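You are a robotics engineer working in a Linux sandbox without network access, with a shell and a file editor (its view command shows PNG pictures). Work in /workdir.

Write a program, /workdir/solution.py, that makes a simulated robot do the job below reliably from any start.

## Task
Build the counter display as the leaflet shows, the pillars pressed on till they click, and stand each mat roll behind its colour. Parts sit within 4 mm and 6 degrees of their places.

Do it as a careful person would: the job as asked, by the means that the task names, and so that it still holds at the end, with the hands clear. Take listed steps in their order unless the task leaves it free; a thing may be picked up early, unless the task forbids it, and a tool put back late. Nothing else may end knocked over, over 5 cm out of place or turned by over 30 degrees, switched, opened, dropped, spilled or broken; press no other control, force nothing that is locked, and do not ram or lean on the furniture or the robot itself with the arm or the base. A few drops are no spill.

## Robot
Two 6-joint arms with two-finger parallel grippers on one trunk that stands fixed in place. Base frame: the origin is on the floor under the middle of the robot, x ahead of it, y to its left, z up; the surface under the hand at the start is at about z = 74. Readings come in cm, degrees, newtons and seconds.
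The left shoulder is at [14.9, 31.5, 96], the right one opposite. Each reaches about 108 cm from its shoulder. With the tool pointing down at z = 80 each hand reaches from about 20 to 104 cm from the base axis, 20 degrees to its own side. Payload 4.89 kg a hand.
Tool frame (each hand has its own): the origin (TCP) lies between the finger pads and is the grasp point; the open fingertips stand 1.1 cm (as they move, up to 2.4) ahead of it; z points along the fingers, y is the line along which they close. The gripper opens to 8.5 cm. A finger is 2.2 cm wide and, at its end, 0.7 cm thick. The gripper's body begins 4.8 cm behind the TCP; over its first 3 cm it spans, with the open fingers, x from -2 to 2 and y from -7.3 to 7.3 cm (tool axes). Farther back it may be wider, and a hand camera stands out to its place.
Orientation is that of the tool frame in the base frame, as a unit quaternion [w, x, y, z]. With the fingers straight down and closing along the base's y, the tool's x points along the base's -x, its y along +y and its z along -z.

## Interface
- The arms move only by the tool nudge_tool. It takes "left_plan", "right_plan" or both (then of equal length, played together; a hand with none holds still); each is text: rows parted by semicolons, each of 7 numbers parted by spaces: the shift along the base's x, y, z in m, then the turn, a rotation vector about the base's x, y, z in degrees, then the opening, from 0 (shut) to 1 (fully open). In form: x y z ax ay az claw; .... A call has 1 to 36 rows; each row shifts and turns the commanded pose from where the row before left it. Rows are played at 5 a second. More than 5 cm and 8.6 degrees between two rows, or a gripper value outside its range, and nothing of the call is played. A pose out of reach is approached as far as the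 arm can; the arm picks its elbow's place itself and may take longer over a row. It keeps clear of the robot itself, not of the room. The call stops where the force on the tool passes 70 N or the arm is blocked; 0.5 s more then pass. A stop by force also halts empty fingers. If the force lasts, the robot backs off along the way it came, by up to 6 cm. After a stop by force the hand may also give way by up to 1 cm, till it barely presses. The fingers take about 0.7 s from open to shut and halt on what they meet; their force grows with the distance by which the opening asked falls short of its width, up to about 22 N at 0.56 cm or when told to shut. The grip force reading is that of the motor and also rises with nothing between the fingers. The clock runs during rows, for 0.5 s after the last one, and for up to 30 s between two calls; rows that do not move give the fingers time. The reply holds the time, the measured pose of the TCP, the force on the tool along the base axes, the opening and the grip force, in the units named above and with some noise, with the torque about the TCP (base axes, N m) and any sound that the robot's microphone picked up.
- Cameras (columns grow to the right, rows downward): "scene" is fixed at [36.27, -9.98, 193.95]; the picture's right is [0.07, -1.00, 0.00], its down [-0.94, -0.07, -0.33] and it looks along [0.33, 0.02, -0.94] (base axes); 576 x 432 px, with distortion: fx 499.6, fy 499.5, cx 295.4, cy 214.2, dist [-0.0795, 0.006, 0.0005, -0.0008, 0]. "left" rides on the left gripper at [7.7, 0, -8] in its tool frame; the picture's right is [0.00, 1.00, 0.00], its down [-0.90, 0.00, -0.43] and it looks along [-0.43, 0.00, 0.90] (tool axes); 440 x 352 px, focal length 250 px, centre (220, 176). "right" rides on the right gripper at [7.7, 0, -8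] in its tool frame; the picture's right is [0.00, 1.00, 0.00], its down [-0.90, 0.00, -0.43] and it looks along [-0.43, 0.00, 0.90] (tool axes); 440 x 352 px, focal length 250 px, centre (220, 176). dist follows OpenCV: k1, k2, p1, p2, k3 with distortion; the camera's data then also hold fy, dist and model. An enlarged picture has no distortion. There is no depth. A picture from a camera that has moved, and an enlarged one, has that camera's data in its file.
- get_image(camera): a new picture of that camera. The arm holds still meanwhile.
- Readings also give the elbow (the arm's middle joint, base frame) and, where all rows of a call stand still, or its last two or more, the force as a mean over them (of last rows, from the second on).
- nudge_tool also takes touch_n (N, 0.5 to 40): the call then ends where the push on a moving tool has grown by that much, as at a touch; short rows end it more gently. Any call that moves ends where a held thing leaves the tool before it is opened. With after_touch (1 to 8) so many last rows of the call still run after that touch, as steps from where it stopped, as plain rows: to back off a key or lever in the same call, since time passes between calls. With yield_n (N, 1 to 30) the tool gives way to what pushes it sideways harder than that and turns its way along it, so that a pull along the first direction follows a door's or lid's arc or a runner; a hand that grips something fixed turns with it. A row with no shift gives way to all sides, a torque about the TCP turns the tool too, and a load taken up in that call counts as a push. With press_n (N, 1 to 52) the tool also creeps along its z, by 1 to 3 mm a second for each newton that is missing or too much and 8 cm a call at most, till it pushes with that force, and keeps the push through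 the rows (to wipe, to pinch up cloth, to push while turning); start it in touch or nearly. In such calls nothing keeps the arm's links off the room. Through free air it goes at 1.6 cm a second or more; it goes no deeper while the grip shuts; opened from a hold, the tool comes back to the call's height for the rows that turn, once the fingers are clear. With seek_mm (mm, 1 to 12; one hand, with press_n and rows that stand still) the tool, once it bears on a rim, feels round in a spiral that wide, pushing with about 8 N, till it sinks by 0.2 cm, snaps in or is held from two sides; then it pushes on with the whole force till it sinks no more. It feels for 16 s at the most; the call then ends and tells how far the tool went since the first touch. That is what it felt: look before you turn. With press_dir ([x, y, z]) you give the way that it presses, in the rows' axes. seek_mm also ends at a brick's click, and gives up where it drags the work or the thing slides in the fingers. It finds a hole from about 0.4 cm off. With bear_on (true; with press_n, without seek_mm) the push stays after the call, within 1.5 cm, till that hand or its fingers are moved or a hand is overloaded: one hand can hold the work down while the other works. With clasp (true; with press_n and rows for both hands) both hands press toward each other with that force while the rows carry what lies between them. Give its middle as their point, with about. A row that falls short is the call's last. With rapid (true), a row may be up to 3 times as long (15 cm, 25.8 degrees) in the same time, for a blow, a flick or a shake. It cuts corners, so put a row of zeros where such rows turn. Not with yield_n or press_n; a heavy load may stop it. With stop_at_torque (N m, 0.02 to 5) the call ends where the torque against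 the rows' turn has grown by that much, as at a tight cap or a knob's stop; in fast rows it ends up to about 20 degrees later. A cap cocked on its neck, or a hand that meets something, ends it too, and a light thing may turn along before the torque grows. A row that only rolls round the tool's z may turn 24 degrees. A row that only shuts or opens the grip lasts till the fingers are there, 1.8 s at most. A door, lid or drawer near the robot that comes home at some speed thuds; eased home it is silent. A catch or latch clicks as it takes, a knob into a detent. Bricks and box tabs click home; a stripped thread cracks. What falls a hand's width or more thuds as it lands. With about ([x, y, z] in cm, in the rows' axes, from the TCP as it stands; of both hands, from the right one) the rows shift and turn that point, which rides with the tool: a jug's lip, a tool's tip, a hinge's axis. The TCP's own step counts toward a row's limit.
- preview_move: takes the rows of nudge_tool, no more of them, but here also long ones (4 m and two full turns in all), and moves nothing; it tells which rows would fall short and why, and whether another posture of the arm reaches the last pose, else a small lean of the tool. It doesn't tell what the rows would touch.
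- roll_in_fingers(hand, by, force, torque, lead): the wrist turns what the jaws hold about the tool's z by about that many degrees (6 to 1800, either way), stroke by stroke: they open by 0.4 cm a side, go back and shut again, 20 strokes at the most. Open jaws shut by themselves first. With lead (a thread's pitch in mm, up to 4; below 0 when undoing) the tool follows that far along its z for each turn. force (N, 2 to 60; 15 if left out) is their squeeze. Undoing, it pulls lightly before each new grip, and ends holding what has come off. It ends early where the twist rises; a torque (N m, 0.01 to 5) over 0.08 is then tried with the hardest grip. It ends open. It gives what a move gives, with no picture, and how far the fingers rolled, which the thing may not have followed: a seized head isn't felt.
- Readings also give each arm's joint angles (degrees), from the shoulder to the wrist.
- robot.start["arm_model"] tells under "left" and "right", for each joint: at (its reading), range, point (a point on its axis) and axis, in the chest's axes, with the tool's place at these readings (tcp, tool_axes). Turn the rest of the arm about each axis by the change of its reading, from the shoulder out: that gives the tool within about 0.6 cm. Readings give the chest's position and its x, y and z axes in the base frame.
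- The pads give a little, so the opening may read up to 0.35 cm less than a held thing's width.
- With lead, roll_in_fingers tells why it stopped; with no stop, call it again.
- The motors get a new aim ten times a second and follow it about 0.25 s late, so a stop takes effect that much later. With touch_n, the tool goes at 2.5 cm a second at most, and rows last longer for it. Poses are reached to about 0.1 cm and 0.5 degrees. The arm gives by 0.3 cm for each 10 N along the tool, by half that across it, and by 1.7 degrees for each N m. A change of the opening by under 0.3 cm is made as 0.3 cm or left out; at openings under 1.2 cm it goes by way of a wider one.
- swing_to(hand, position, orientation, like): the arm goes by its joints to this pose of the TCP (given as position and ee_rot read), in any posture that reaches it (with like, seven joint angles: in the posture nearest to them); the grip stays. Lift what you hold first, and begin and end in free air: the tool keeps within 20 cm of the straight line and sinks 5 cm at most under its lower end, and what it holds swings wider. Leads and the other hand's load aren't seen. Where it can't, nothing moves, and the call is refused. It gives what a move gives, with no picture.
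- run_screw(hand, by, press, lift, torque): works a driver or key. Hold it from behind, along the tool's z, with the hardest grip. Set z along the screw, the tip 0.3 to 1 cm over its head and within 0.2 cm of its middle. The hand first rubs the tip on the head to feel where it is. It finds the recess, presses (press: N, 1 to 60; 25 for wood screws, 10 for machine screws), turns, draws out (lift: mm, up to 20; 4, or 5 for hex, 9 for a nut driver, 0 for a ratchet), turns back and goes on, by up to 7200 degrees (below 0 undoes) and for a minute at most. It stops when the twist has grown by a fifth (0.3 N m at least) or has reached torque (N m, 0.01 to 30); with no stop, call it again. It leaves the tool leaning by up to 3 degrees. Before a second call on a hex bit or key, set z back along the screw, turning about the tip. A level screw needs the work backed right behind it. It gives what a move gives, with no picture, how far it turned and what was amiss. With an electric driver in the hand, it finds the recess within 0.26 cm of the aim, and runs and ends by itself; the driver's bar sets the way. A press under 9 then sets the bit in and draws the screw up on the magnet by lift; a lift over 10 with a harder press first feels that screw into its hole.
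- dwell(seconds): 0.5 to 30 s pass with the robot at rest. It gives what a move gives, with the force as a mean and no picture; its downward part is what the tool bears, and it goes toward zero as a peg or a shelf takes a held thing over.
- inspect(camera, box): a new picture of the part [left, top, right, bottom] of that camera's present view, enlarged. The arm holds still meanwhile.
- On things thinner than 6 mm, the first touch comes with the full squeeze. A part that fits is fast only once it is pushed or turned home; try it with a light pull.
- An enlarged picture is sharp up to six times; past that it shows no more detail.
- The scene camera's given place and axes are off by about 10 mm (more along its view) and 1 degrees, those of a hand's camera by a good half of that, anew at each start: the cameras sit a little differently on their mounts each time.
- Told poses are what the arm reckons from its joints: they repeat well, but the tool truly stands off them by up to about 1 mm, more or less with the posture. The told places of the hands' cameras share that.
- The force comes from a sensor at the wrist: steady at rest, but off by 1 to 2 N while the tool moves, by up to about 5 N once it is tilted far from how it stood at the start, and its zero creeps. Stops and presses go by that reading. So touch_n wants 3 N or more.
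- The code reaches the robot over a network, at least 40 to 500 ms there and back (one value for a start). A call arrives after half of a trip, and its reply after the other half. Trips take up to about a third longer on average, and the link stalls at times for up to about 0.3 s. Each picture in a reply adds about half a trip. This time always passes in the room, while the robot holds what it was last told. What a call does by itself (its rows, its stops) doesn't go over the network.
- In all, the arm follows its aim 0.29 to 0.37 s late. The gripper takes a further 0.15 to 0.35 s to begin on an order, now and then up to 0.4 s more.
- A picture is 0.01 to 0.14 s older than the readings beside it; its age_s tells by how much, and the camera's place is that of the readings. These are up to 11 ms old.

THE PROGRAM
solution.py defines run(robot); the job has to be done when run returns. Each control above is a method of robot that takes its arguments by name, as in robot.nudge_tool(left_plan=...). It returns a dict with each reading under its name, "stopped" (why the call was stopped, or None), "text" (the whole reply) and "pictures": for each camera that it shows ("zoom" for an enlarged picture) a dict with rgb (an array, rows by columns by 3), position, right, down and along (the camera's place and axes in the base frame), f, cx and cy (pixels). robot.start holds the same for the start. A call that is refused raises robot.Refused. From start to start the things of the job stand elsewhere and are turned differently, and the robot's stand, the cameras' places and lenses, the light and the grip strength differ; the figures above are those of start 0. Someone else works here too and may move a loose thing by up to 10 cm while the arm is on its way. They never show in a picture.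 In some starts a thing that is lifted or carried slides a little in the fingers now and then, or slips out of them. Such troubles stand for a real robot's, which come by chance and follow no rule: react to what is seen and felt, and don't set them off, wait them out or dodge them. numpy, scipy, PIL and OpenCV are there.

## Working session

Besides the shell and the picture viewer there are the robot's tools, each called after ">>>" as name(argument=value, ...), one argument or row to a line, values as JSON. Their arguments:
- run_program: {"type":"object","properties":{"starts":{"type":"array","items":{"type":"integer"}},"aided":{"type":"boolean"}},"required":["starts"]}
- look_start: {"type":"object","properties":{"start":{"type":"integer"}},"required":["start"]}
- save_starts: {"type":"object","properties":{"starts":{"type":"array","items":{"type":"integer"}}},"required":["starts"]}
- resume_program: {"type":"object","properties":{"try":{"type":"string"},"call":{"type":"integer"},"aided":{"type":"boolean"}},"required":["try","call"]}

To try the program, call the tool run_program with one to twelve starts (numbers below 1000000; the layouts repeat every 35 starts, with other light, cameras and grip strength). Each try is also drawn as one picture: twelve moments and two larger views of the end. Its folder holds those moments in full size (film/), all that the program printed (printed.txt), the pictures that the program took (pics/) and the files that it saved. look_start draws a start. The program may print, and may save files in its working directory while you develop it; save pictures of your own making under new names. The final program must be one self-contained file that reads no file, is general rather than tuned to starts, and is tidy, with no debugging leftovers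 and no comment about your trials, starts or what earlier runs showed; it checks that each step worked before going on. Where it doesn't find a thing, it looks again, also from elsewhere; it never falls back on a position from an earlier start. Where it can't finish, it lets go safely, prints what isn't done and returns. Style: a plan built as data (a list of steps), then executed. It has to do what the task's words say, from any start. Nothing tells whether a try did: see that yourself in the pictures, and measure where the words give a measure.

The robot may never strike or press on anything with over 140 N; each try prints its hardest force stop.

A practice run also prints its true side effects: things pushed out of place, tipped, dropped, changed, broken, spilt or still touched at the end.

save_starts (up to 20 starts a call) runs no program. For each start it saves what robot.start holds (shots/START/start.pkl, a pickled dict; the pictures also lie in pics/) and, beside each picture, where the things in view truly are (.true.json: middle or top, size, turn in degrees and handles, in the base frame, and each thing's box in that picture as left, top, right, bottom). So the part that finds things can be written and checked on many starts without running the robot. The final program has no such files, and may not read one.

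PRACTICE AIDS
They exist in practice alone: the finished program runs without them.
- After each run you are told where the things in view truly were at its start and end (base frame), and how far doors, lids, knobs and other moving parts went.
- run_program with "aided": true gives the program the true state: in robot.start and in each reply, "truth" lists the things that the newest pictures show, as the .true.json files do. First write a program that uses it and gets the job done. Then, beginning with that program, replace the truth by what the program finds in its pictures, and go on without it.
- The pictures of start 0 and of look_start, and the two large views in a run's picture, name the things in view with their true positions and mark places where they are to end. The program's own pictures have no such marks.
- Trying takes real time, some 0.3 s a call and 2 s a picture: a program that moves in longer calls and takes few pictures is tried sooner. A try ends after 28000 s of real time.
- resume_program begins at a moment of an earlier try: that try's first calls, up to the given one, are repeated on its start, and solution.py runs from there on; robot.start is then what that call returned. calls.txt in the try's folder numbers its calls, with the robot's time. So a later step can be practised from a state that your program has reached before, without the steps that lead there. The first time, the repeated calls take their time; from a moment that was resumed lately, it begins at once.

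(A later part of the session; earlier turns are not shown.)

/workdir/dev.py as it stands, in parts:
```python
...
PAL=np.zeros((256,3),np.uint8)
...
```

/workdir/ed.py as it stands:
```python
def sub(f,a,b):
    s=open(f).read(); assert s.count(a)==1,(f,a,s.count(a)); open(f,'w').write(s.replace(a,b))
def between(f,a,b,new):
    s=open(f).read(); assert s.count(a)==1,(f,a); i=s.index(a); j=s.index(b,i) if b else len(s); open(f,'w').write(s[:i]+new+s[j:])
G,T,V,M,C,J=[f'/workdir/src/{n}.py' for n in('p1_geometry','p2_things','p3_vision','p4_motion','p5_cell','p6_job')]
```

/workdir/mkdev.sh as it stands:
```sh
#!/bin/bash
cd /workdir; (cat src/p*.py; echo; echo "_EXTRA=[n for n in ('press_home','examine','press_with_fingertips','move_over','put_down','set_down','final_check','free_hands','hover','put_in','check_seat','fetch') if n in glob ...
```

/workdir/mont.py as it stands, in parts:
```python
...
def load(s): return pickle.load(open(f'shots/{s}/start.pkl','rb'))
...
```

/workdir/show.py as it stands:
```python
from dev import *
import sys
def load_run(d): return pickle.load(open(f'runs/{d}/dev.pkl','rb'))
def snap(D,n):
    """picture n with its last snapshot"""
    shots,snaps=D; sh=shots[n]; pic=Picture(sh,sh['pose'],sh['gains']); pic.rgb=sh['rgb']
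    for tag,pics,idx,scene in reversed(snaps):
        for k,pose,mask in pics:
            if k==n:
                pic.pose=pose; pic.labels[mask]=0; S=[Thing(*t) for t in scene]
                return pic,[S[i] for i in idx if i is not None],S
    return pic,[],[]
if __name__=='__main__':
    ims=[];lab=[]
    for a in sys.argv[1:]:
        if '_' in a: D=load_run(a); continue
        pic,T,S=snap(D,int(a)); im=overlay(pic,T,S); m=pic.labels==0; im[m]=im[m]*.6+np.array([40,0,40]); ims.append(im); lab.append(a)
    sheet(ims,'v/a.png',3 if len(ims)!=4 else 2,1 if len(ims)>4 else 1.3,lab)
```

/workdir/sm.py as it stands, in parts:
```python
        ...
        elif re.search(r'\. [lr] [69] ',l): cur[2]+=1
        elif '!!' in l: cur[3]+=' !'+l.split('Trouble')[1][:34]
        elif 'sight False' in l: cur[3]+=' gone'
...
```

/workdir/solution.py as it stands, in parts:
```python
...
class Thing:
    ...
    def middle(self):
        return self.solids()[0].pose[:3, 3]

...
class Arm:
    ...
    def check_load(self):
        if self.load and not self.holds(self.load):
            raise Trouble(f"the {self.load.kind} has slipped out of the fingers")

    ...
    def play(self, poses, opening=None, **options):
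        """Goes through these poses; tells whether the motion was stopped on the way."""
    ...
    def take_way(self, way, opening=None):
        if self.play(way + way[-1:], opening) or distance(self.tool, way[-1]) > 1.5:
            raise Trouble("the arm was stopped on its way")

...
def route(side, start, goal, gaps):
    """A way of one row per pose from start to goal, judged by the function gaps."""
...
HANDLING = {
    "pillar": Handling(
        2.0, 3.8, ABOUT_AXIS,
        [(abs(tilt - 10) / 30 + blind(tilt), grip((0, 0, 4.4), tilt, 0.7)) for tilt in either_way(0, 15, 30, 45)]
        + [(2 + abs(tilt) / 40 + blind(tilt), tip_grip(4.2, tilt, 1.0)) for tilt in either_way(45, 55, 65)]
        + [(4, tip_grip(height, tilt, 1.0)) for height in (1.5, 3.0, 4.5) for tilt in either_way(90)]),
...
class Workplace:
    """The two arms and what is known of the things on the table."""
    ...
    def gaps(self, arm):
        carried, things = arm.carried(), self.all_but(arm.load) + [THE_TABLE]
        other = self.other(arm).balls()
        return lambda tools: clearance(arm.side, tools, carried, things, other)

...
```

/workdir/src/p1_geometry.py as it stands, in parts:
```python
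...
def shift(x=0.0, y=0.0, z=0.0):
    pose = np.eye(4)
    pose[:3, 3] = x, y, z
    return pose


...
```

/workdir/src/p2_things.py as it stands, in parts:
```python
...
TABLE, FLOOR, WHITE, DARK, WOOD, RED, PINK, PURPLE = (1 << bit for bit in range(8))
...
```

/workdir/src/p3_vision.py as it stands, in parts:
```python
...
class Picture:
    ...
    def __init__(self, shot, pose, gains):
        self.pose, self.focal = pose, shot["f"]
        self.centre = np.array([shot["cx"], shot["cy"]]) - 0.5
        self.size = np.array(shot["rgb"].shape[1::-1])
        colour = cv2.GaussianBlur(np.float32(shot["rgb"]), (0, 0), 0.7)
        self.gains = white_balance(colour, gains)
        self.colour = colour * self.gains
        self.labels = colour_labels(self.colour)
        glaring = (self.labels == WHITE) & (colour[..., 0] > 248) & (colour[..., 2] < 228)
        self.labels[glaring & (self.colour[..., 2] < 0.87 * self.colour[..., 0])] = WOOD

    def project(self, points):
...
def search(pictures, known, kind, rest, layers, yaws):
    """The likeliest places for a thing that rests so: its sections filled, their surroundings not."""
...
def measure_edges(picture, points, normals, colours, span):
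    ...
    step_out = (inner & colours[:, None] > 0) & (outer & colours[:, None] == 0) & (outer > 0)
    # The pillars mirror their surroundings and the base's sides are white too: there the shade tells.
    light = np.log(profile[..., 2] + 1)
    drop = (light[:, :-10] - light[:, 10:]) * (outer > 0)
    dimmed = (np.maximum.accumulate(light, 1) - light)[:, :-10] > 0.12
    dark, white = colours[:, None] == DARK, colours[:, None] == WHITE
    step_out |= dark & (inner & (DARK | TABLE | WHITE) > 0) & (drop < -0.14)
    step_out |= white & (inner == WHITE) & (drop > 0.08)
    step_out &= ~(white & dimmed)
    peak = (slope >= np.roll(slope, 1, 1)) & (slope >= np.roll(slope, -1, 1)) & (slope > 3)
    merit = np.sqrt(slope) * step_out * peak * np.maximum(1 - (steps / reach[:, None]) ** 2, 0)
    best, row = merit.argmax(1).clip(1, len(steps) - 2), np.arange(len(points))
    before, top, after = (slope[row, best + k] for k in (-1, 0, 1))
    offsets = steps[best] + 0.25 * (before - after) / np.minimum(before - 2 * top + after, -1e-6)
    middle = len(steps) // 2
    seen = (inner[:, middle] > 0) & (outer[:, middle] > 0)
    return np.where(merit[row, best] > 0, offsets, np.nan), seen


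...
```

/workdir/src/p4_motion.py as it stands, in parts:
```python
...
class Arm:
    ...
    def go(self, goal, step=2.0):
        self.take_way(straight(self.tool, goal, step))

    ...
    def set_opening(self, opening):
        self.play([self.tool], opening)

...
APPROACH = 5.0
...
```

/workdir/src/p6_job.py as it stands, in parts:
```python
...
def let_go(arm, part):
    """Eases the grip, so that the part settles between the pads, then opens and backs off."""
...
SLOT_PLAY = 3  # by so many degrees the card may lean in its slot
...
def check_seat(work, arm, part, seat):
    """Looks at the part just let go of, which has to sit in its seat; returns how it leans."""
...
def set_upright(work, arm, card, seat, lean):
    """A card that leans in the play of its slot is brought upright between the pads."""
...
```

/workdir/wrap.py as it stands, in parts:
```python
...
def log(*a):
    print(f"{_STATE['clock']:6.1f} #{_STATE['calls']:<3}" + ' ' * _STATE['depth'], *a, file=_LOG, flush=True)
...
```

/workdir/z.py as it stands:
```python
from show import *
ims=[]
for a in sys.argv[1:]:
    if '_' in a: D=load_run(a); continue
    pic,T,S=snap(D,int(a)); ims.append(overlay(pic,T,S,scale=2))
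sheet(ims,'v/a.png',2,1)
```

>>> resume_program(
  try="032_start40",
  call=247,
  aided=true,
)

```text
start 40: the program ran to its end; ended at 1109 s after 339 calls; force stops 0; side effects: none; picture: runs/034_start40/film.png
truly, at the start (base frame, cm): display base middle [82.7, 4.9, 75.5], turned 132.0 degrees; mat roll middle [81.0, 37.3, 82.1], turned 71.0 degrees; mat roll middle [76.4, 30.6, 82.1], turned 121.0 degrees; header card middle [99.1, 34.1, 83.1], turned -110.0 degrees; mat roll middle [74.3, 42.0, 82.1], turned -79.0 degrees; mat roll middle [82.1, 31.6, 82.1], turned 171.0 degrees; hole deck middle [79.1, -31.3, 75.3], turned -82.0 degrees; mat roll middle [80.0, 43.0, 82.1], turned -29.0 degrees; mat roll middle [75.3, 36.3, 82.1], turned 21.0 degrees; pillar middle [63.4, -3.7, 75.0], turned -150.0 degrees; pillar middle [68.3, -14.4, 77.5], turned -74.0 degrees; pillar middle [64.2, -22.7, 75.0], turned -171.0 degrees; pillar middle [61.9, -16.4, 77.5], turned -110.0 degrees; roll holder middle [78.2, 36.8, 75.6], turned -79.0 degrees; card holder middle [99.1, 34.1, 75.7], turned -110.0 degrees
truly, at the end (base frame, cm): display base middle [82.5, 4.9, 75.5], turned 132.0 degrees; mat roll middle [85.2, -0.5, 82.7], turned -172.0 degrees; mat roll middle [89.4, 3.5, 82.7], turned 42.0 degrees; header card middle [78.3, 1.2, 90.1], turned 132.0 degrees; mat roll middle [81.3, 3.8, 82.7], turned -51.0 degrees; mat roll middle [85.5, 7.7, 82.7], turned 153.0 degrees; hole deck middle [82.6, 4.9, 83.3], turned 132.0 degrees; mat roll middle [81.6, 12.1, 82.7], turned -63.0 degrees; mat roll middle [77.4, 8.1, 82.7], turned 18.0 degrees; pillar middle [85.3, -6.7, 79.6], turned 162.0 degrees; pillar middle [71.3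, 8.7, 79.6], turned 162.0 degrees; pillar middle [79.7, 16.4, 79.6], turned -98.0 degrees; leaflet middle [110.0, -0.3, 87.3], turned -91.0 degrees; roll holder middle [78.2, 36.8, 75.6], turned -79.0 degrees; card holder middle [99.0, 34.1, 75.7], turned -110.0 degrees
held +0.03/0 [0.73930669 0.67336886 0.        ]
.55 0:0 -0.1:0 -0.2:0 0.1:0 0.2:0 0.25:3 0:3 -0.1:0 -0.2:2 0.1:0 0.2:0 0.25:0 [0.53, 0.59, 0.59, 0.56, 0.59, 0.59, 0.56, 0.59, 0.59, 0.59, 0.59, 0.59]
.55 long 0:0 -0.1:2 -0.2:2 0.1:0 0.2:0 0.25:0 0:0 -0.1:2 -0.2:2 0.1:3 0.2:3 0.25:0 [0.59, 0.59, 0.59, 0.56, 0.56, 0.56, 0.59, 0.56, 0.59, 0.59, 0.56, 0.59]
.8 0:0 -0.1:0 -0.2:2 0.1:0 0.2:0 0.25:2 0:0 -0.1:0 -0.2:2 0.1:0 0.2:0 0.25:3 [0.8, 0.8, 0.8, 0.8, 0.8, 0.8, 0.8, 0.8, 0.8, 0.8, 0.8, 0.8]
.7 long 0:0 -0.1:2 -0.2:3 0.1:0 0.2:0 0.25:0 0:0 -0.1:2 -0.2:2 0.1:0 0.2:0 0.25:0 [0.65, 0.59, 0.65, 0.77, 0.59, 0.59, 0.59, 0.59, 0.65, 0.8, 0.59, 0.59]
```

```bash
cd /workdir && python3 - <<'E'
from ed import *
between(J,'def set_upright(','''

# ---------------------------------------------------------------- the job''','''def set_upright(work, arm, card, seat, lean):
    """A card that leans in the play of its slot is gripped again and let go of further over."""
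    tool = arm.tool @ shift(z=APPROACH)
    for _ in range(3):
        if np.degrees(np.linalg.norm(lean)) < SLOT_PLAY / 2:
            break
        tool = shift(*-0.15 * lean / np.linalg.norm(lean)) @ tool
        arm.go(tool, 1.0)
        arm.set_opening(0)
        let_go(arm, card)
        lean = check_seat(work, arm, card, seat)
''')
E
./mkdev.sh; grep -B8 -A8 "the display is not where" runs/032_start39/log.txt | cut -c1-250; grep -B3 -A8 "inhand.* -*3[56]\.[0-9]" runs/032_start59/log.txt | cut -c1-250
```

```text
 461.2 #201 STEP the front purple roll
 472.2 #203   PICK purple roll left grip 4 tilt 20 at [79.83 20.10 74.60] cost 0.0
 472.2 #204    settle purple roll True pic 50 moved [.07 .10 0] sup 0.85 err [0 .10 0] tilt 0.0/0
 476.7 #206    . l 5 None   p [79.68, 20.27, 88.34] F [-1.1, 0.6, 0.7] gap 4.72
 485.4 #211   sight True pic 51 inhand [-.08 .02 .23] [-.02 -.11 .08] sup 0.73 carrier [.16 -.08] -0.38 sup 0.90 err [.19 -.10 -.15] tilt 0.5/0 | err [.17 -.06 0] yaw -0.3
 488.8 #213   sight True pic 52 inhand [-.05 -.01 .08] [-.02 .19 .04] sup 0.72 carrier [.01 .02] -0.00 sup 0.91 err [.20 -.13 -.24] tilt 0.3/0 | err [.18 -.05 0] yaw -0.3
 496.4 #215   . l 6    p [75.91, -2.22, 88.98] F [0.0, -0.4, 1.6] gap 2.68
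 501.4 #219   CHECK pic 53 off [.11 -.16 -.04] [-.35 -1.08 0] sup 0.83 carrier 0.72 err [.23 -.19 -.05] tilt 1.1/0
 501.4 #219   !! check_seat Trouble the display is not where it was
 501.4 #219 free_hands -> 
 543.7 #233  LOCATE True base* 0.63 pill* 0.40 pill* 0.19 pill* 0.46 pill* 0.64 deck* 0.91 red * 0.76 red * 0.69 pink* 0.76 pink* 0.72 purp* 0.69 leaf 0.81 card 0.69 purp 0.66 roll 0.95
 543.7 #233 STEP the front purple roll
 559.7 #236   CHECK pic 60 lean [-.39 1.35] sup 0.80 carrier 0.75 err [.11 -.16 0] tilt 0.0/0
 559.7 #236 STEP the header card in its slot
 571.7 #238   PICK card left grip 24 tilt 40 at [96.09 22.93 75.60] cost 0.2
 578.4 #240    settle card True pic 61 moved [-.29 .09 0] sup 0.63 err [-.30 .02 0] yaw -2.9 tilt 0.0/0
 582.9 #242    . l 5 None   p [95.78, 23.6, 89.57] F [0.8, -0.2, 1.3] gap 6.04
 195.3 #67    PICK pillar right grip 10 tilt 45 at [60.34 -34.76 75] cost 0.0
 195.3 #68     settle pillar True pic 19 moved [-.05 -.04 0] sup 0.93 err [-.06 -.08 0] tilt 90.0/90
 199.8 #70     . r 5 None   p [65.69, -32.42, 76.64] F [1.4, -1.6, 2.6] gap 3.83
 210.2 #75    sight True pic 20 inhand [.70 0 1.15] [.66 -36.30 -.38] sup 0.88 carrier [-.04 .03] -0.11 sup 0.95 err [.03 .06 -.04] tilt 36.1/36 | err [-.02 .01 0] yaw -0.3
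 214.4 #77    sight True pic 21 inhand [.05 0 -.05] [-.07 -.10 .02] sup 0.88 carrier [-.03 -.04] 0.03 sup 0.93 err [-.08 -.06 -.01] tilt 0.3/0 | err [-.04 -.03 0] yaw -0.2
 219.0 #79    . r 9    p [82.04, -11.52, 83.21] F [-0.4, 0.2, 0.5] gap 2.0
 221.1 #80    . r 20  heard snap p [82.04, -11.53, 83.06] F [-1.7, 0.1, 0.9] gap 2.0
 221.1 #80   press_home -> True
 226.4 #83  STEP pillar 4 on its stud
 232.1 #85     settle pillar True pic 22 moved [0 0 0] sup 0.94 err [-.04 .06 0] tilt 90.0/90
 232.1 #85    examine -> 
 238.3 #86    PICK pillar right grip 12 tilt 65 at [71.69 -17.30 75] cost 0.3
```

```bash
cd /workdir && cat > t43.py <<'E'
import glob,re,sys,numpy as np
rows=[]
for r in sys.argv[1].split(','):
  for d in sorted(glob.glob(f'runs/{r}_*')):
    step=''
    for l in open(d+'/log.txt'):
        if 'STEP' in l: step=l.split('STEP')[1].strip(); step='pillar' if 'pillar ' in step and 'deck' not in step else 'deck' if 'deck' in step else 'card' if 'card' in step else 'roll'
        m=re.search(r'sight True pic (\d+).* sup (\S+) carrier .* sup (\S+)',l)
        if m: rows.append((step,'sight',float(m[2]),float(m[3]),d[5:],m[1]))
        m=re.search(r'CHECK pic (\d+).* sup (\S+) carrier (\S+)',l)
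        if m: rows.append((step,'check',float(m[2]),float(m[3]),d[5:],m[1]))
for step in('pillar','deck','roll','card'):
    for tag in('sight','check'):
        R=[r for r in rows if r[:2]==(step,tag)]
        if R:
            for k,n in((2,'part'),(3,'carrier')):
                print(step,tag,n,len(R),'median',np.median([r[k] for r in R]),'low',[(r[k],r[4],r[5]) for r in sorted(R,key=lambda r:r[k])[:4]])
E
python3 t43.py 031,032; python3 z.py 032_start39 53 60
```

```text
pillar sight part 108 median 0.89 low [(0.63, '031_start22', '20'), (0.72, '031_start22', '16'), (0.73, '032_start35', '18'), (0.73, '032_start38', '17')]
pillar sight carrier 108 median 0.94 low [(0.73, '031_start21', '36'), (0.76, '032_start36', '24'), (0.8, '032_start36', '23'), (0.83, '032_start36', '19')]
deck sight part 51 median 0.93 low [(0.69, '031_start23', '26'), (0.76, '031_start23', '28'), (0.76, '032_start40', '26'), (0.78, '032_start35', '34')]
deck sight carrier 51 median 0.8 low [(0.51, '031_start11', '34'), (0.59, '031_start20', '47'), (0.59, '031_start21', '42'), (0.59, '032_start46', '32')]
deck check part 20 median 0.93 low [(0.82, '031_start23', '30'), (0.86, '032_start40', '32'), (0.88, '032_start39', '30'), (0.89, '031_start21', '44')]
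deck check carrier 20 median 0.67 low [(0.56, '032_start46', '34'), (0.58, '031_start11', '36'), (0.59, '032_start37', '30'), (0.6, '031_start20', '49')]
roll sight part 189 median 0.72 low [(0.43, '031_start11', '44'), (0.48, '031_start11', '43'), (0.51, '032_start46', '41'), (0.53, '032_start42', '36')]
roll sight carrier 189 median 0.95 low [(0.83, '032_start35', '50'), (0.85, '032_start35', '49'), (0.85, '032_start35', '56'), (0.87, '032_start39', '41')]
roll check part 121 median 0.81 low [(0.6, '032_start38', '51'), (0.65, '031_start11', '45'), (0.65, '031_start21', '49'), (0.65, '032_start35', '47')]
roll check carrier 121 median 0.95 low [(0.72, '032_start39', '53'), (0.75, '032_start39', '60'), (0.82, '032_start55', '54'), (0.84, '032_start39', '45')]
card sight part 55 median 0.81 low [(0.62, '031_start20', '90'), (0.66, '031_start22', '61'), (0.67, '031_start20', '92'), (0.67, '032_start59', '55')]
card sight carrier 55 median 0.93 low [(0.82, '031_start6', '56'), (0.88, '031_start21', '71'), (0.88, '032_start35', '64'), (0.9, '031_start20', '94')]
card check part 27 median 0.77 low [(0.31, '031_start24', '66'), (0.36, '031_start11', '96'), (0.44, '032_start39', '72'), (0.57, '032_start40', '64')]
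card check carrier 27 median 0.92 low [(0.72, '032_start39', '72'), (0.75, '032_start40', '68'), (0.76, '031_start24', '66'), (0.76, '032_start38', '62')]
```

View /workdir/v/a.png

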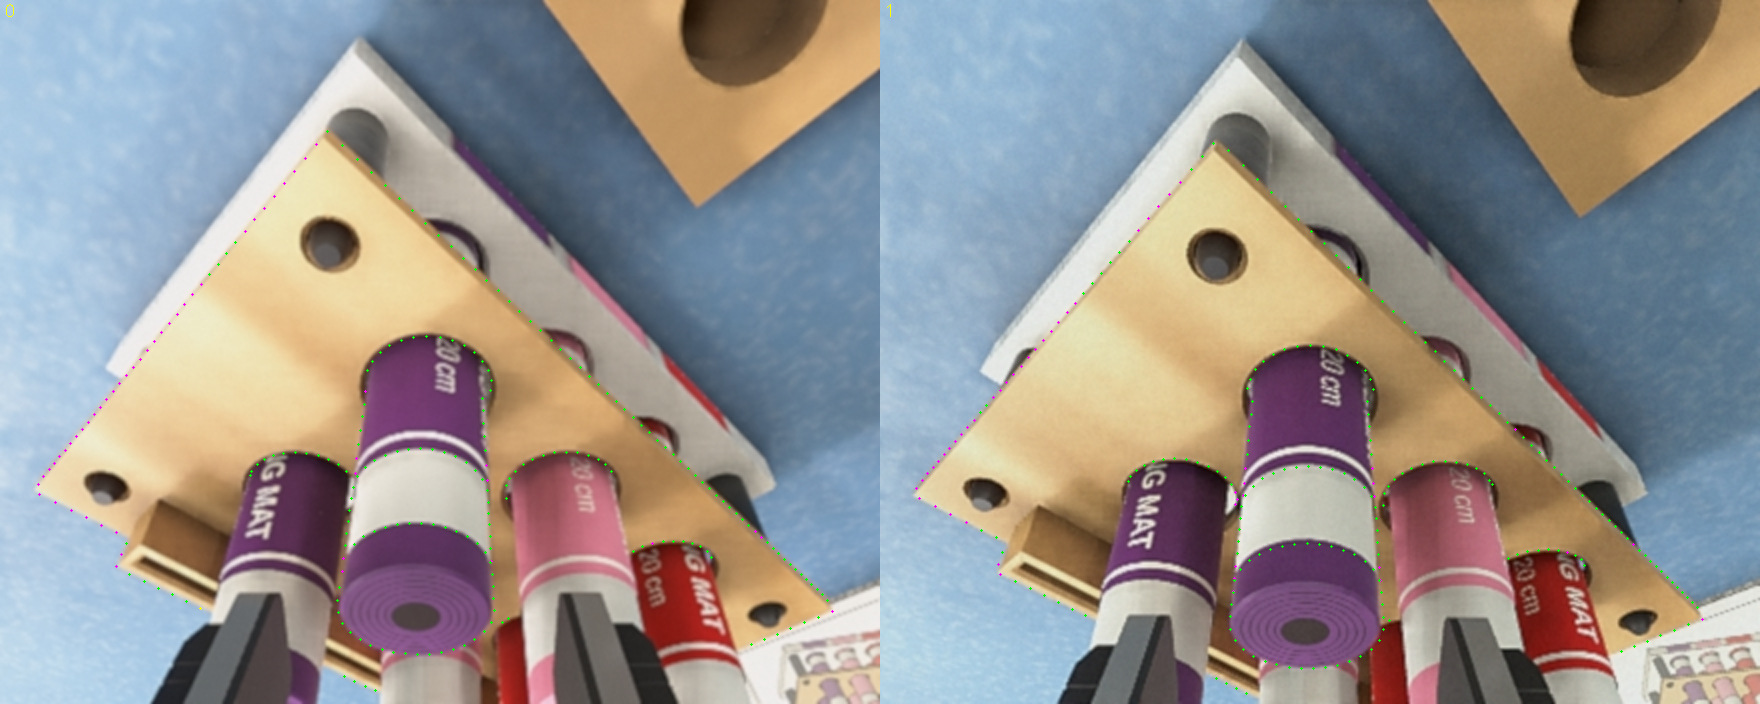

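```bash
cd /workdir && cat > t44.py <<'E'
from show import *
D=load_run('032_start39'); pic,T,S=snap(D,53); print(pic.gains)
for (x,y) in ((150,85),(100,140),(75,172),(40,215),(35,250)):
    print([(tuple(pic.rgb[y,x+d].tolist()),int(pic.labels[y,x+d])) for d in (-8,8,20)], [np.round(np.log(pic.colour[y,x+d][0]/pic.colour[y,x+d][2]),2) for d in (-8,8,20)])
cv2.imwrite('v/a.png',cv2.resize(PAL[pic.labels][...,::-1],None,fx=1.5,fy=1.5))
E
python3 t44.py; cat t32.py
```

```text
[0.87 0.91 0.92]
[((239, 236, 234), 4), ((239, 229, 182), 4), ((237, 220, 167), 16)] [np.float32(-0.04), np.float32(0.21), np.float32(0.29)]
[((238, 236, 235), 4), ((238, 208, 156), 16), ((238, 207, 154), 16)] [np.float32(-0.05), np.float32(0.36), np.float32(0.37)]
[((239, 236, 235), 4), ((239, 231, 192), 4), ((239, 231, 193), 4)] [np.float32(-0.05), np.float32(0.16), np.float32(0.15)]
[((178, 203, 225), 1), ((237, 228, 192), 4), ((239, 216, 172), 4)] [np.float32(-0.3), np.float32(0.15), np.float32(0.27)]
[((206, 211, 210), 4), ((237, 211, 168), 4), ((142, 129, 120), 4)] [np.float32(-0.08), np.float32(0.28), np.float32(0.13)]
# support statistics per kind and tag over saved snapshots
from show import *
from multiprocessing import Pool
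def one(d):
    D=load_run(d); shots,snaps=D; out=[]; cache={}
    for tag,pics,idx,scene in snaps:
        if d=='025_start11' and pics[0][0]>45: break
        S=[Thing(*t) for t in scene]; P=[]
        for k,pose,mask in pics:
            p=Picture(shots[k],pose,shots[k]['gains']); p.labels[mask]=0; P.append(p)
        for i in idx:
            if i is not None and S[i].kind in('deck','base','pillar','card','roll holder','pink roll'): out.append((tag[:2]+' '+S[i].kind,support(P,[S[i]],S)))
    return out
if __name__=='__main__':
    ds=[d.split('/')[1] for r in sys.argv[1].split(',') for d in sorted(glob.glob(f'runs/{r}_*'))]
    R={}
    for r in Pool(2).map(one,ds):
        for k,v in r: R.setdefault(k,[]).append(v)
    print('; '.join(f'{k} {np.percentile(R[k],[2,10,50])}' for k in sorted(R)))
```

```bash
cd /workdir && sed -i "s/if i is not None and S\[i\].kind in('deck','base','pillar','card','roll holder','pink roll')/if i is not None and S[i].kind in('deck','roll holder')/; s/\[2,10,50\]/[0,2,10,50]/" t32.py && python3 t32.py 031,032 && python3 - <<'E'
from ed import *
sub(V,'''        glaring = (self.labels == WHITE) & (colour[..., 0] > 248) & (colour[..., 2] < 228)
        self.labels[glaring & (self.colour[..., 2] < 0.87 * self.colour[..., 0])] = WOOD
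''','')
sub(V,'''    step_out &= ~(white & dimmed)
''','''    step_out &= ~(white & dimmed)
    # In a glare the wood is nearly white, but still warmer than what is beside it.
    warmth = np.log(profile[..., 0] + 1) - light
    cooler = (warmth[:, :-10] > 0.1) & (warmth[:, 10:] < np.minimum(warmth[:, :-10] - 0.13, 0.1))
    step_out |= (colours[:, None] == WOOD) & (inner == WHITE) & (outer > 0) & cooler
''')
E
python3 t32.py 031,032
```

```text
ch deck [0.72 0.75 0.89 0.94]; lo deck [0.88 0.89 0.91 0.94]; lo roll holder [0.88 0.89 0.92 0.94]; se deck [0.06 0.07 0.78 0.94]; si deck [0.69 0.83 0.9  0.94]
ch deck [0.75 0.84 0.91 0.95]; lo deck [0.9  0.91 0.92 0.95]; lo roll holder [0.88 0.89 0.92 0.96]; se deck [0.06 0.07 0.8  0.95]; si deck [0.75 0.85 0.9  0.95]
```

```bash
cd /workdir && cat > inject.py <<'E'

# ---- development only: lets go of loads on the way, to exercise the recovery
_ODDS = __ODDS__
_tr = Workplace.travel; _SEEN = set(); _R = []
def _travel(self, arm, goal, opening=None):
    if not _R: _R.append(np.random.default_rng(int(arm.robot.start['pictures']['left']['rgb'].astype(int).sum()) + __SEED__))
    key = (len(self.display), arm.load.kind) if arm.load else None
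    if key and key not in _SEEN:
        _SEEN.add(key)
        if _R[0].random() < _ODDS.get(arm.load.kind.split()[-1], 0):
            way = route(arm.side, arm.tool, goal, self.gaps(arm)); k = int(_R[0].integers(1, max(len(way) - 1, 2))); load = arm.load
            arm.take_way(way[:k]); log('DROP', load.kind, f'{k}/{len(way)}', load.middle())
            arm.load = None; arm.play(way[k:k + 1], HANDLING[load.kind].width + 1.5); arm.play([arm.tool] * 4); arm.set_opening(0); arm.load = load
            arm.check_load()
    return _tr(self, arm, goal, opening)
Workplace.travel = _travel
E
cat > mkinj.sh <<'E'
#!/bin/bash
cd /workdir; ./mkdev.sh; sed "s/__ODDS__/$1/; s/__SEED__/${2:-0}/" inject.py >> solution.py; python3 -m py_compile solution.py
E
chmod +x mkinj.sh; ./mkinj.sh "dict(pillar=.4,deck=.7,roll=.25)"; sed -i "s/        elif '!!' in l:/        elif 'DROP' in l: cur[3]+=' DROP'\n        elif 'slipped out' in l: pass\n        elif 'move_over' in l and '!!' not in l: cur[3]+=' moved'\n        elif '!!' in l:/" sm.py
```

```text
(no output)
```

>>> run_program(
  starts=[43,44,45,47,48,49,51,52],
  aided=true,
)

```text
start 43: the program ran to its end; ended at 972 s after 274 calls; force stops 0; side effects: none; picture: runs/035_start43/film.png
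truly, at the start (base frame, cm): display base middle [74.4, -6.4, 75.5], turned -2.0 degrees; mat roll middle [75.4, 20.4, 82.1], turned 32.0 degrees; mat roll middle [67.6, 18.0, 82.1], turned 82.0 degrees; header card middle [94.5, 25.2, 83.1], turned -126.0 degrees; mat roll middle [73.0, 28.2, 82.1], turned -118.0 degrees; mat roll middle [72.7, 15.3, 82.1], turned 132.0 degrees; hole deck middle [83.0, -35.9, 75.3], turned 159.0 degrees; mat roll middle [78.1, 25.5, 82.1], turned -68.0 degrees; mat roll middle [70.3, 23.1, 82.1], turned -18.0 degrees; pillar middle [77.8, -17.5, 77.5], turned -110.0 degrees; pillar middle [62.2, -24.7, 77.5], turned -94.0 degrees; pillar middle [61.6, -35.5, 77.5], turned -106.0 degrees; pillar middle [61.2, -31.1, 77.5], turned -100.0 degrees; roll holder middle [72.8, 21.7, 75.6], turned -118.0 degrees
truly, at the end (base frame, cm): display base middle [74.4, -6.4, 75.5], turned -2.0 degrees; mat roll middle [75.4, 20.4, 82.1], turned 32.0 degrees; mat roll middle [67.6, 18.0, 82.1], turned 82.0 degrees; header card middle [94.5, 25.2, 83.1], turned -126.0 degrees; mat roll middle [73.0, 28.2, 82.1], turned -118.0 degrees; mat roll middle [72.7, 15.3, 82.1], turned 132.0 degrees; hole deck middle [83.0, -35.9, 75.3], turned 159.0 degrees; mat roll middle [78.1, 25.5, 82.1], turned -68.0 degrees; mat roll middle [70.3, 23.1, 82.1], turned -18.0 degrees; pillar middle [77.2, -8.4, 77.0], turned -130.0 degrees; pillar middle [85.0, -1.0, 79.6], turned -80.0 degrees; pillar middle [64.2, -0.3, 79.6], turned -86.0 degrees; pillar middle [84.6, -12.4, 79.6], turned -73.0 degrees
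pillar 1 on its stud: the pillar has slipped out of the fingers
pillar 3 on its stud: the pillar has slipped out of the fingers
pillar 4 on its stud: no pillar is to be seen
pillar 4 on its stud: no pillar is to be seen
pillar 4 on its stud: no pillar is to be seen
pillar 4 on its stud: no pillar is to be seen
pillar 4 on its stud: no pillar is to be seen
gave up on pillar 4 on its stud
Not done: pillar 4 on its stud, the deck on the pillars, the front purple roll, the back purple roll, the front pink roll, the back pink roll, the front red roll, the back red roll, the header card in its slot

start 44: the program ran to its end; ended at 969 s after 331 calls; force stops 0; side effects: none; picture: runs/035_start44/film.png
truly, at the start (base frame, cm): display base middle [91.1, 15.3, 75.5], turned -2.0 degrees; mat roll middle [89.9, 42.2, 82.1], turned 71.0 degrees; mat roll middle [85.3, 35.4, 82.1], turned 121.0 degrees; header card middle [103.1, 37.5, 83.1], turned -91.0 degrees; mat roll middle [83.1, 46.8, 82.1], turned -79.0 degrees; mat roll middle [91.0, 36.5, 82.1], turned 171.0 degrees; hole deck middle [93.8, -13.7, 75.3], turned 112.0 degrees; mat roll middle [88.8, 47.9, 82.1], turned -29.0 degrees; mat roll middle [84.2, 41.1, 82.1], turned 21.0 degrees; pillar middle [76.8, -0.3, 75.0], turned -152.0 degrees; pillar middle [77.7, -10.6, 77.5], turned -127.0 degrees; pillar middle [77.2, -14.8, 77.5], turned -77.0 degrees; pillar middle [78.6, -25.3, 77.5], turned -66.0 degrees; roll holder middle [87.0, 41.6, 75.6], turned -79.0 degrees
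truly, at the end (base frame, cm): display base middle [91.0, 15.4, 75.5], turned -2.0 degrees; mat roll middle [89.9, 42.2, 82.1], turned 71.0 degrees; mat roll middle [85.2, 35.4, 82.1], turned 121.0 degrees; header card middle [102.8, 37.5, 83.1], turned -91.0 degrees; mat roll middle [97.8, 43.9, 75.6], turned -180.0 degrees; mat roll middle [90.9, 11.2, 82.7], turned 109.0 degrees; hole deck middle [91.0, 15.4, 83.3], turned -2.0 degrees; mat roll middle [96.8, 11.0, 82.7], turned -16.0 degrees; mat roll middle [96.9, 16.7, 82.7], turned -71.0 degrees; pillar middle [80.4, 10.0, 79.6], turned -131.0 degrees; pillar middle [101.2, 9.3, 79.6], turned -68.0 degrees; pillar middle [80.8, 21.4, 79.6], turned -43.0 degrees
pillar 3 on its stud: the pillar has slipped out of the fingers
pillar 4 on its stud: the pillar has slipped out of the fingers
the deck on the pillars: the deck has slipped out of the fingers
the front pink roll: the pink roll has slipped out of the fingers
the back pink roll: no grip serves for the pink roll
the back pink roll: no grip serves for the pink roll
the back pink roll: no grip serves for the pink roll
the back pink roll: no grip serves for the pink roll
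the back pink roll: no grip serves for the pink roll
gave up on the back pink roll
Not done: the back pink roll, the front red roll, the back red roll, the header card in its slot

start 45: the program ran to its end; ended at 842 s after 287 calls; force stops 0; side effects: none; picture: runs/035_start45/film.png
truly, at the start (base frame, cm): display base middle [85.3, -6.1, 75.5], turned 5.0 degrees; mat roll middle [77.6, 28.5, 82.1], turned 74.0 degrees; mat roll middle [73.4, 21.5, 82.1], turned 124.0 degrees; header card middle [92.9, 32.9, 83.1], turned -119.0 degrees; mat roll middle [70.5, 32.8, 82.1], turned -76.0 degrees; mat roll middle [79.0, 22.9, 82.1], turned 174.0 degrees; hole deck middle [84.9, -34.7, 75.3], turned 62.0 degrees; mat roll middle [76.2, 34.2, 82.1], turned -26.0 degrees; mat roll middle [71.9, 27.1, 82.1], turned 24.0 degrees; pillar middle [66.7, -14.5, 75.0], turned -165.0 degrees; pillar middle [61.3, -19.5, 77.5], turned -73.0 degrees; pillar middle [67.9, -26.1, 75.0], turned 134.0 degrees; pillar middle [61.6, -28.4, 77.5], turned -84.0 degrees; roll holder middle [74.8, 27.8, 75.6], turned -76.0 degrees; card holder middle [92.9, 32.9, 75.7], turned -119.0 degrees
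truly, at the end (base frame, cm): display base middle [85.2, -6.1, 75.5], turned 5.0 degrees; mat roll middle [86.9, 22.9, 76.7], turned -154.0 degrees; mat roll middle [79.8, -10.7, 82.7], turned 113.0 degrees; header card middle [92.9, 32.9, 83.1], turned -119.0 degrees; mat roll middle [85.6, -10.3, 82.7], turned -102.0 degrees; mat roll middle [85.1, -4.5, 82.7], turned -107.0 degrees; hole deck middle [85.3, -6.1, 83.3], turned 4.0 degrees; mat roll middle [91.4, -9.8, 82.7], turned 68.0 degrees; mat roll middle [91.0, -4.1, 82.7], turned 14.0 degrees; pillar middle [74.4, -1.3, 79.6], turned 156.0 degrees; pillar middle [75.4, -12.7, 79.6], turned -161.0 degrees; pillar middle [95.1, 0.4, 79.6], turned -64.0 degrees
the front red roll: the red roll has slipped out of the fingers
the back red roll: no grip serves for the red roll
the back red roll: no grip serves for the red roll
the back red roll: no grip serves for the red roll
the back red roll: no grip serves for the red roll
the back red roll: no grip serves for the red roll
gave up on the back red roll
Not done: the back red roll, the header card in its slot

start 47: the program ran to its end; ended at 820 s after 231 calls; force stops 0; side effects: none; picture: runs/035_start47/film.png
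truly, at the start (base frame, cm): display base middle [86.7, 2.4, 75.5], turned -7.0 degrees; mat roll middle [79.8, 30.5, 82.1], turned 79.0 degrees; mat roll middle [76.2, 23.1, 82.1], turned 129.0 degrees; header card middle [97.8, 26.2, 83.1], turned -79.0 degrees; mat roll middle [72.5, 34.1, 82.1], turned -71.0 degrees; mat roll middle [81.7, 25.0, 82.1], turned 179.0 degrees; hole deck middle [93.1, -22.7, 75.3], turned 3.0 degrees; mat roll middle [78.0, 36.0, 82.1], turned -21.0 degrees; mat roll middle [74.3, 28.6, 82.1], turned 29.0 degrees; pillar middle [67.6, -10.9, 77.5], turned -108.0 degrees; pillar middle [74.2, -16.7, 75.0], turned -41.0 degrees; pillar middle [66.0, -25.1, 77.5], turned -90.0 degrees; pillar middle [76.3, -32.8, 77.5], turned -99.0 degrees
truly, at the end (base frame, cm): display base middle [86.7, 2.4, 75.5], turned -7.0 degrees; mat roll middle [79.8, 30.5, 82.1], turned 79.0 degrees; mat roll middle [76.2, 23.1, 82.1], turned 129.0 degrees; header card middle [97.8, 26.2, 83.1], turned -79.0 degrees; mat roll middle [72.5, 34.1, 82.1], turned -71.0 degrees; mat roll middle [81.7, 25.0, 82.1], turned 179.0 degrees; hole deck middle [93.1, -22.7, 75.3], turned 3.0 degrees; mat roll middle [78.0, 36.0, 82.1], turned -21.0 degrees; mat roll middle [74.3, 28.6, 82.1], turned 29.0 degrees; pillar middle [91.8, 0.7, 79.5], turned -84.0 degrees; pillar middle [77.1, 9.4, 79.7], turned -164.0 degrees; pillar middle [96.2, -4.6, 79.6], turned -82.0 degrees; pillar middle [97.7, 6.7, 79.6], turned -76.0 degrees
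pillar 1 on its stud: the pillar has slipped out of the fingers
pillar 3 on its stud: the pillar has slipped out of the fingers
pillar 3 on its stud: no pillar is to be seen
pillar 3 on its stud: no pillar is to be seen
pillar 3 on its stud: no pillar is to be seen
pillar 3 on its stud: no pillar is to be seen
gave up on pillar 3 on its stud
Not done: pillar 3 on its stud, pillar 4 on its stud, the deck on the pillars, the front purple roll, the back purple roll, the front pink roll, the back pink roll, the front red roll, the back red roll, the header card in its slot

start 48: the program ran to its end; ended at 1004 s after 337 calls; force stops 0; side effects: none; picture: runs/035_start48/film.png
truly, at the start (base frame, cm): display base middle [85.5, 5.1, 75.5], turned -176.0 degrees; mat roll middle [84.8, 27.3, 82.1], turned 63.0 degrees; mat roll middle [79.3, 21.2, 82.1], turned 113.0 degrees; header card middle [96.4, 32.2, 83.1], turned -82.0 degrees; mat roll middle [78.7, 32.7, 82.1], turned -87.0 degrees; mat roll middle [85.1, 21.5, 82.1], turned 163.0 degrees; hole deck middle [89.8, -26.6, 75.3], turned -117.0 degrees; mat roll middle [84.4, 33.1, 82.1], turned -37.0 degrees; mat roll middle [79.0, 27.0, 82.1], turned 13.0 degrees; pillar middle [73.9, -8.7, 77.5], turned -78.0 degrees; pillar middle [67.6, -16.6, 77.5], turned -103.0 degrees; pillar middle [73.3, -22.1, 75.0], turned -92.0 degrees; pillar middle [66.4, -26.8, 77.5], turned -65.0 degrees
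truly, at the end (base frame, cm): display base middle [85.5, 5.1, 75.5], turned -176.0 degrees; mat roll middle [91.2, 4.0, 82.7], turned 8.0 degrees; mat roll middle [84.8, 6.2, 90.1], turned 58.0 degrees; header card middle [96.4, 32.2, 83.1], turned -82.0 degrees; mat roll middle [78.7, 32.7, 82.1], turned -87.0 degrees; mat roll middle [85.1, 21.5, 82.1], turned 163.0 degrees; hole deck middle [85.5, 5.1, 83.3], turned -176.0 degrees; mat roll middle [84.4, 33.1, 82.1], turned -37.0 degrees; mat roll middle [79.0, 27.0, 82.1], turned 13.0 degrees; pillar middle [95.4, 11.6, 79.6], turned -58.0 degrees; pillar middle [96.3, 0.3, 79.6], turned -84.0 degrees; pillar middle [75.6, -1.4, 79.6], turned -162.0 degrees; pillar middle [74.7, 10.0, 79.6], turned -38.0 degrees
pillar 2 on its stud: the pillar has slipped out of the fingers
the deck on the pillars: the deck has slipped out of the fingers
the back red roll: the red roll has slipped out of the fingers
the front red roll: no red roll is to be seen
the front red roll: the red roll has slipped out of the fingers
the front red roll: no red roll is to be seen
the front red roll: no red roll is to be seen
the front red roll: no red roll is to be seen
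gave up on the front red roll
Not done: the front red roll, the back pink roll, the front pink roll, the back purple roll, the front purple roll, the header card in its slot

start 49: the program ran to its end; ended at 893 s after 274 calls; force stops 0; side effects: none; picture: runs/035_start49/film.png
truly, at the start (base frame, cm): display base middle [88.9, -9.0, 75.5], turned -18.0 degrees; mat roll middle [81.0, 21.5, 82.1], turned 81.0 degrees; mat roll middle [77.6, 14.0, 82.1], turned 131.0 degrees; header card middle [96.9, 13.7, 83.1], turned -84.0 degrees; mat roll middle [73.5, 24.9, 82.1], turned -69.0 degrees; mat roll middle [83.0, 16.1, 82.1], turned -179.0 degrees; hole deck middle [90.8, -38.5, 75.3], turned 60.0 degrees; mat roll middle [79.0, 26.9, 82.1], turned -19.0 degrees; mat roll middle [75.6, 19.5, 82.1], turned 31.0 degrees; pillar middle [69.4, -14.7, 75.0], turned -126.0 degrees; pillar middle [73.0, -32.6, 77.5], turned -122.0 degrees; pillar middle [72.4, -24.4, 77.5], turned -118.0 degrees; pillar middle [68.2, -42.8, 75.0], turned 1.0 degrees
truly, at the end (base frame, cm): display base middle [88.9, -9.0, 75.5], turned -18.0 degrees; mat roll middle [81.0, 21.5, 82.1], turned 81.0 degrees; mat roll middle [77.6, 14.0, 82.1], turned 131.0 degrees; header card middle [96.9, 13.7, 83.1], turned -84.0 degrees; mat roll middle [73.5, 24.9, 82.1], turned -69.0 degrees; mat roll middle [83.0, 16.1, 82.1], turned -179.0 degrees; hole deck middle [90.4, -16.3, 81.8], turned -1.0 degrees; mat roll middle [79.0, 26.9, 82.1], turned -19.0 degrees; mat roll middle [75.6, 19.5, 82.1], turned 31.0 degrees; pillar middle [77.2, -11.2, 79.6], turned -136.0 degrees; pillar middle [97.0, -17.6, 79.6], turned -98.0 degrees; pillar middle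 [100.5, -6.7, 79.6], turned -105.0 degrees; pillar middle [80.7, -0.3, 79.6], turned -152.0 degrees
pillar 2 on its stud: the pillar has slipped out of the fingers
pillar 4 on its stud: the pillar has slipped out of the fingers
the deck on the pillars: the deck has slipped out of the fingers
the deck on the pillars: no deck is to be seen
the deck on the pillars: no deck is to be seen
the deck on the pillars: no deck is to be seen
the deck on the pillars: no deck is to be seen
gave up on the deck on the pillars
Not done: the deck on the pillars, the front purple roll, the back purple roll, the front pink roll, the back pink roll, the front red roll, the back red roll, the header card in its slot

start 51: the program ran to its end; ended at 1061 s after 321 calls; force stops 0; side effects: none; picture: runs/035_start51/film.png
truly, at the start (base frame, cm): display base middle [79.1, 6.1, 75.5], turned -25.0 degrees; mat roll middle [78.3, 33.5, 82.1], turned 44.0 degrees; mat roll middle [71.1, 29.6, 82.1], turned 94.0 degrees; header card middle [98.6, 36.9, 83.1], turned -123.0 degrees; mat roll middle [74.4, 40.7, 82.1], turned -106.0 degrees; mat roll middle [76.6, 27.9, 82.1], turned 144.0 degrees; hole deck middle [78.6, -25.3, 75.3], turned -91.0 degrees; mat roll middle [79.9, 39.1, 82.1], turned -56.0 degrees; mat roll middle [72.7, 35.1, 82.1], turned -6.0 degrees; pillar middle [61.2, -1.8, 77.5], turned -89.0 degrees; pillar middle [66.3, -16.0, 77.5], turned -125.0 degrees; pillar middle [63.2, -22.3, 77.5], turned -76.0 degrees; pillar middle [67.4, -21.6, 77.5], turned -70.0 degrees; roll holder middle [75.5, 34.3, 75.6], turned -106.0 degrees
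truly, at the end (base frame, cm): display base middle [79.0, 6.0, 75.5], turned -25.0 degrees; mat roll middle [78.3, 33.5, 82.1], turned 44.0 degrees; mat roll middle [71.1, 29.6, 82.1], turned 94.0 degrees; header card middle [98.6, 36.9, 83.1], turned -123.0 degrees; mat roll middle [74.4, 40.7, 82.1], turned -106.0 degrees; mat roll middle [76.6, 27.9, 82.1], turned 144.0 degrees; hole deck middle [78.6, -25.3, 75.3], turned -91.0 degrees; mat roll middle [79.9, 39.1, 82.1], turned -56.0 degrees; mat roll middle [72.7, 35.1, 82.1], turned -6.0 degrees; pillar middle [88.2, 5.1, 79.5], turned -76.0 degrees; pillar middle [86.0, -3.6, 79.6], turned -119.0 degrees; pillar middle [90.8, 6.8, 79.6], turned -53.0 degrees; pillar middle [72.0, 15.5, 79.6], turned -55.0 degrees
pillar 1 on its stud: the pillar has slipped out of the fingers
pillar 1 on its stud: the arm was stopped on its way
pillar 3 on its stud: the pillar has slipped out of the fingers
pillar 4 on its stud: no pillar is to be seen
pillar 4 on its stud: no pillar is to be seen
pillar 4 on its stud: no pillar is to be seen
pillar 4 on its stud: no pillar is to be seen
pillar 4 on its stud: no pillar is to be seen
gave up on pillar 4 on its stud
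Not done: pillar 4 on its stud, the deck on the pillars, the front purple roll, the back purple roll, the front pink roll, the back pink roll, the front red roll, the back red roll, the header card in its slot

start 52: the program ran to its end; ended at 767 s after 267 calls; force stops 0; side effects: none; picture: runs/035_start52/film.png
truly, at the start (base frame, cm): display base middle [82.0, 0.0, 75.5], turned -90.0 degrees; mat roll middle [85.9, 28.3, 82.1], turned 78.0 degrees; mat roll middle [82.1, 21.0, 82.1], turned 128.0 degrees; header card middle [106.9, 27.5, 83.1], turned -84.0 degrees; mat roll middle [78.6, 32.1, 82.1], turned -72.0 degrees; mat roll middle [87.7, 22.8, 82.1], turned 178.0 degrees; hole deck middle [87.9, -30.6, 75.3], turned -106.0 degrees; mat roll middle [84.1, 33.8, 82.1], turned -22.0 degrees; mat roll middle [80.4, 26.5, 82.1], turned 28.0 degrees; pillar middle [69.7, -5.8, 75.0], turned 129.0 degrees; pillar middle [72.1, -16.5, 75.0], turned -152.0 degrees; pillar middle [71.9, -28.2, 75.0], turned -175.0 degrees; pillar middle [69.7, -34.0, 77.5], turned -81.0 degrees
truly, at the end (base frame, cm): display base middle [93.5, 5.2, 75.5], turned -21.0 degrees; mat roll middle [85.9, 28.3, 82.1], turned 78.0 degrees; mat roll middle [82.1, 21.0, 82.1], turned 128.0 degrees; header card middle [106.9, 27.5, 83.1], turned -84.0 degrees; mat roll middle [78.6, 32.1, 82.1], turned -72.0 degrees; mat roll middle [87.7, 22.8, 82.1], turned 178.0 degrees; hole deck middle [87.9, -30.6, 75.3], turned -106.0 degrees; mat roll middle [84.1, 33.8, 82.1], turned -22.0 degrees; mat roll middle [80.4, 26.5, 82.1], turned 28.0 degrees; pillar middle [81.7, 3.5, 79.6], turned -82.0 degrees; pillar middle [105.2, 6.8, 79.7],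 turned -156.0 degrees; pillar middle [75.9, -26.0, 77.5], turned 150.0 degrees; pillar middle [85.8, 14.1, 79.6], turned 18.0 degrees
pillar 3 on its stud: the pillar has slipped out of the fingers
pillar 3 on its stud: the arm was stopped on its way
pillar 3 on its stud: the pillar is not where it was
pillar 3 on its stud: the arm was stopped on its way
pillar 3 on its stud: the arm was stopped on its way
gave up on pillar 3 on its stud
Not done: pillar 3 on its stud, pillar 4 on its stud, the deck on the pillars, the back purple roll, the back pink roll, the front purple roll, the back red roll, the front pink roll, the front red roll, the header card in its slot
```

```bash
cd /workdir; python3 sm.py 035 | cut -c1-420; grep -H DROP runs/035_*/log.txt | cut -c6-140
```

```text
start43 P1:L15x0(DROP) P1:R15 P2:L15 P3:L15x0(DROP) P3:R15 P4:x0(! no pillar is to be seen) P4:x0(! no pillar is to be seen) P4:x0(! no pillar is to be seen) P4:x0(! no pillar is to be seen) P4:x0(! no pillar is to be seen) 971.6s  | pill8.81/90x4 deck31.75/0x1 roll30.45/0x6 card33.41/0x1 
start44 P1:L30 P2:L30 P3:L15x0(DROP) P3:L30 P4:L45x0(DROP) P4:R45 do:R0x0(DROP) do:R45 fp:L20 bp:L20 fp:L20x0(DROP) fp:L20 bp:x0(! no grip serves for the pink roll) bp:x0(! no grip serves for the pink roll) bp:x0(! no grip serves for the pink roll) bp:x0(! no grip serves for the pink roll) bp:x0(! no grip serves for the pink roll) 968.4s  | pill0.08/0x4 deck0.00/0x1 roll25.53/90x6 card21.28/3x1 
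start45 P1:R30 P2:R15 P3:L45 P4:R45 do:R0 fp:L30 bp:R20 fp:L20 bp:L20 fr:L20x0(DROP) fr:R20 br:x0(! no grip serves for the red roll) br:x0(! no grip serves for the red roll) br:x0(! no grip serves for the red roll) br:x0(! no grip serves for the red roll) br:x0(! no grip serves for the red roll) 842.2s  | pill0.10/0x4 deck0.10/0x1 roll25.31/99x6 card35.02/0x1 
start47 P1:L30x0(DROP) P1:R45 P2:R30 P3:R45x0(DROP) P3:x0(! no pillar is to be seen) P3:x0(! no pillar is to be seen) P3:x0(! no pillar is to be seen) P3:x0(! no pillar is to be seen) 820.5s  | pill6.91/0x4 deck27.11/0x1 roll28.94/0x6 card22.05/0x1 
start48 P1:L15 P2:R30x0(DROP) P2:L30 P3:R15 P4:R45 do:R-15x0(DROP) do:R-0 br:L20x0(DROP) br:L20 fr:x0(! no red roll is to be seen) fr:R30x0(DROP) fr:x0(! no red roll is to be seen) fr:x0(! no red roll is to be seen) fr:x0(! no red roll is to be seen) 1004.0s  | pill0.17/0x4 deck0.00/0x1 roll7.44/180x6 card25.20/0x1 
start49 P1:R30 P2:R15x0(DROP) P2:R30 P3:R45 P4:L45x0(DROP) P4:R45 do:R15x0(DROP) do:x0(! no deck is to be seen) do:x0(! no deck is to be seen) do:x0(! no deck is to be seen) do:x0(! no deck is to be seen) 892.7s  | pill0.12/0x4 deck7.60/23x1 roll30.65/0x6 card19.66/0x1 
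start51 P1:L15x0(DROP) P1:R30(seek ! the arm was stopped on its way) P1:x0(tips) P2:L15 P3:L15x0(DROP) P3:R15 P4:x0(! no pillar is to be seen) P4:x0(! no pillar is to be seen) P4:x0(! no pillar is to be seen) P4:x0(! no pillar is to be seen) P4:x0(! no pillar is to be seen) 1061.5s  | pill3.12/0x4 deck32.31/0x1 roll28.47/0x6 card31.73/0x1 
start52 P1:R30 P2:R45 P3:L45x0(DROP) P3:L55x3(seek seek ! the arm was stopped on its way) P3:x0(! the pillar is not where it was) P3:R45x0(! the arm was stopped on its way) P3:R55x0(! the arm was stopped on its way) 766.7s  | pill5.01/3x11 deck35.81/0x1 roll24.20/0x6 card22.96/0x1 
035_start43/log.txt: 132.5 #41     DROP pillar 3/8 [79.43 -14.18 82.71]
035_start43/log.txt: 355.4 #114    DROP pillar 2/12 [61.52 -35.38 82.49]
035_start44/log.txt: 200.3 #71     DROP pillar 1/12 [77.24 -14.81 82.51]
035_start44/log.txt: 333.8 #115    DROP pillar 12/24 [79.94 5.83 81.92]
035_start44/log.txt: 462.2 #160     DROP deck 3/19 [93.77 -13.42 79.73]
035_start44/log.txt: 686.0 #242    DROP pink roll 8/18 [86.72 39.75 100.74]
035_start45/log.txt: 538.4 #197    DROP red roll 2/17 [77.58 28.55 89.57]
035_start47/log.txt: 126.3 #41     DROP pillar 8/12 [89.29 -1.17 83.15]
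035_start47/log.txt: 343.9 #115    DROP pillar 17/23 [78.16 7.69 91.28]
035_start48/log.txt: 164.0 #57     DROP pillar 10/15 [91.27 -9.89 83.36]
035_start48/log.txt: 342.6 #131    DROP deck 8/17 [89.22 -17.42 86.61]
035_start48/log.txt: 469.4 #178    DROP red roll 9/14 [86.73 11.06 94.52]
035_start48/log.txt: 691.0 #249    DROP red roll 25/31 [84.79 6.05 103.75]
035_start49/log.txt: 146.8 #55     DROP pillar 5/12 [83.78 -28.68 83.29]
035_start49/log.txt: 306.1 #116    DROP pillar 4/24 [70.35 -14.03 82.94]
035_start49/log.txt: 421.3 #158    DROP deck 16/20 [91.32 -16.78 86.74]
035_start51/log.txt: 127.1 #41     DROP pillar 9/12 [85.64 3.53 83.46]
035_start51/log.txt: 478.3 #159    DROP pillar 5/13 [71.64 -10.39 83.09]
035_start52/log.txt: 212.7 #79     DROP pillar 21/23 [87.65 -10.35 86.51]
```

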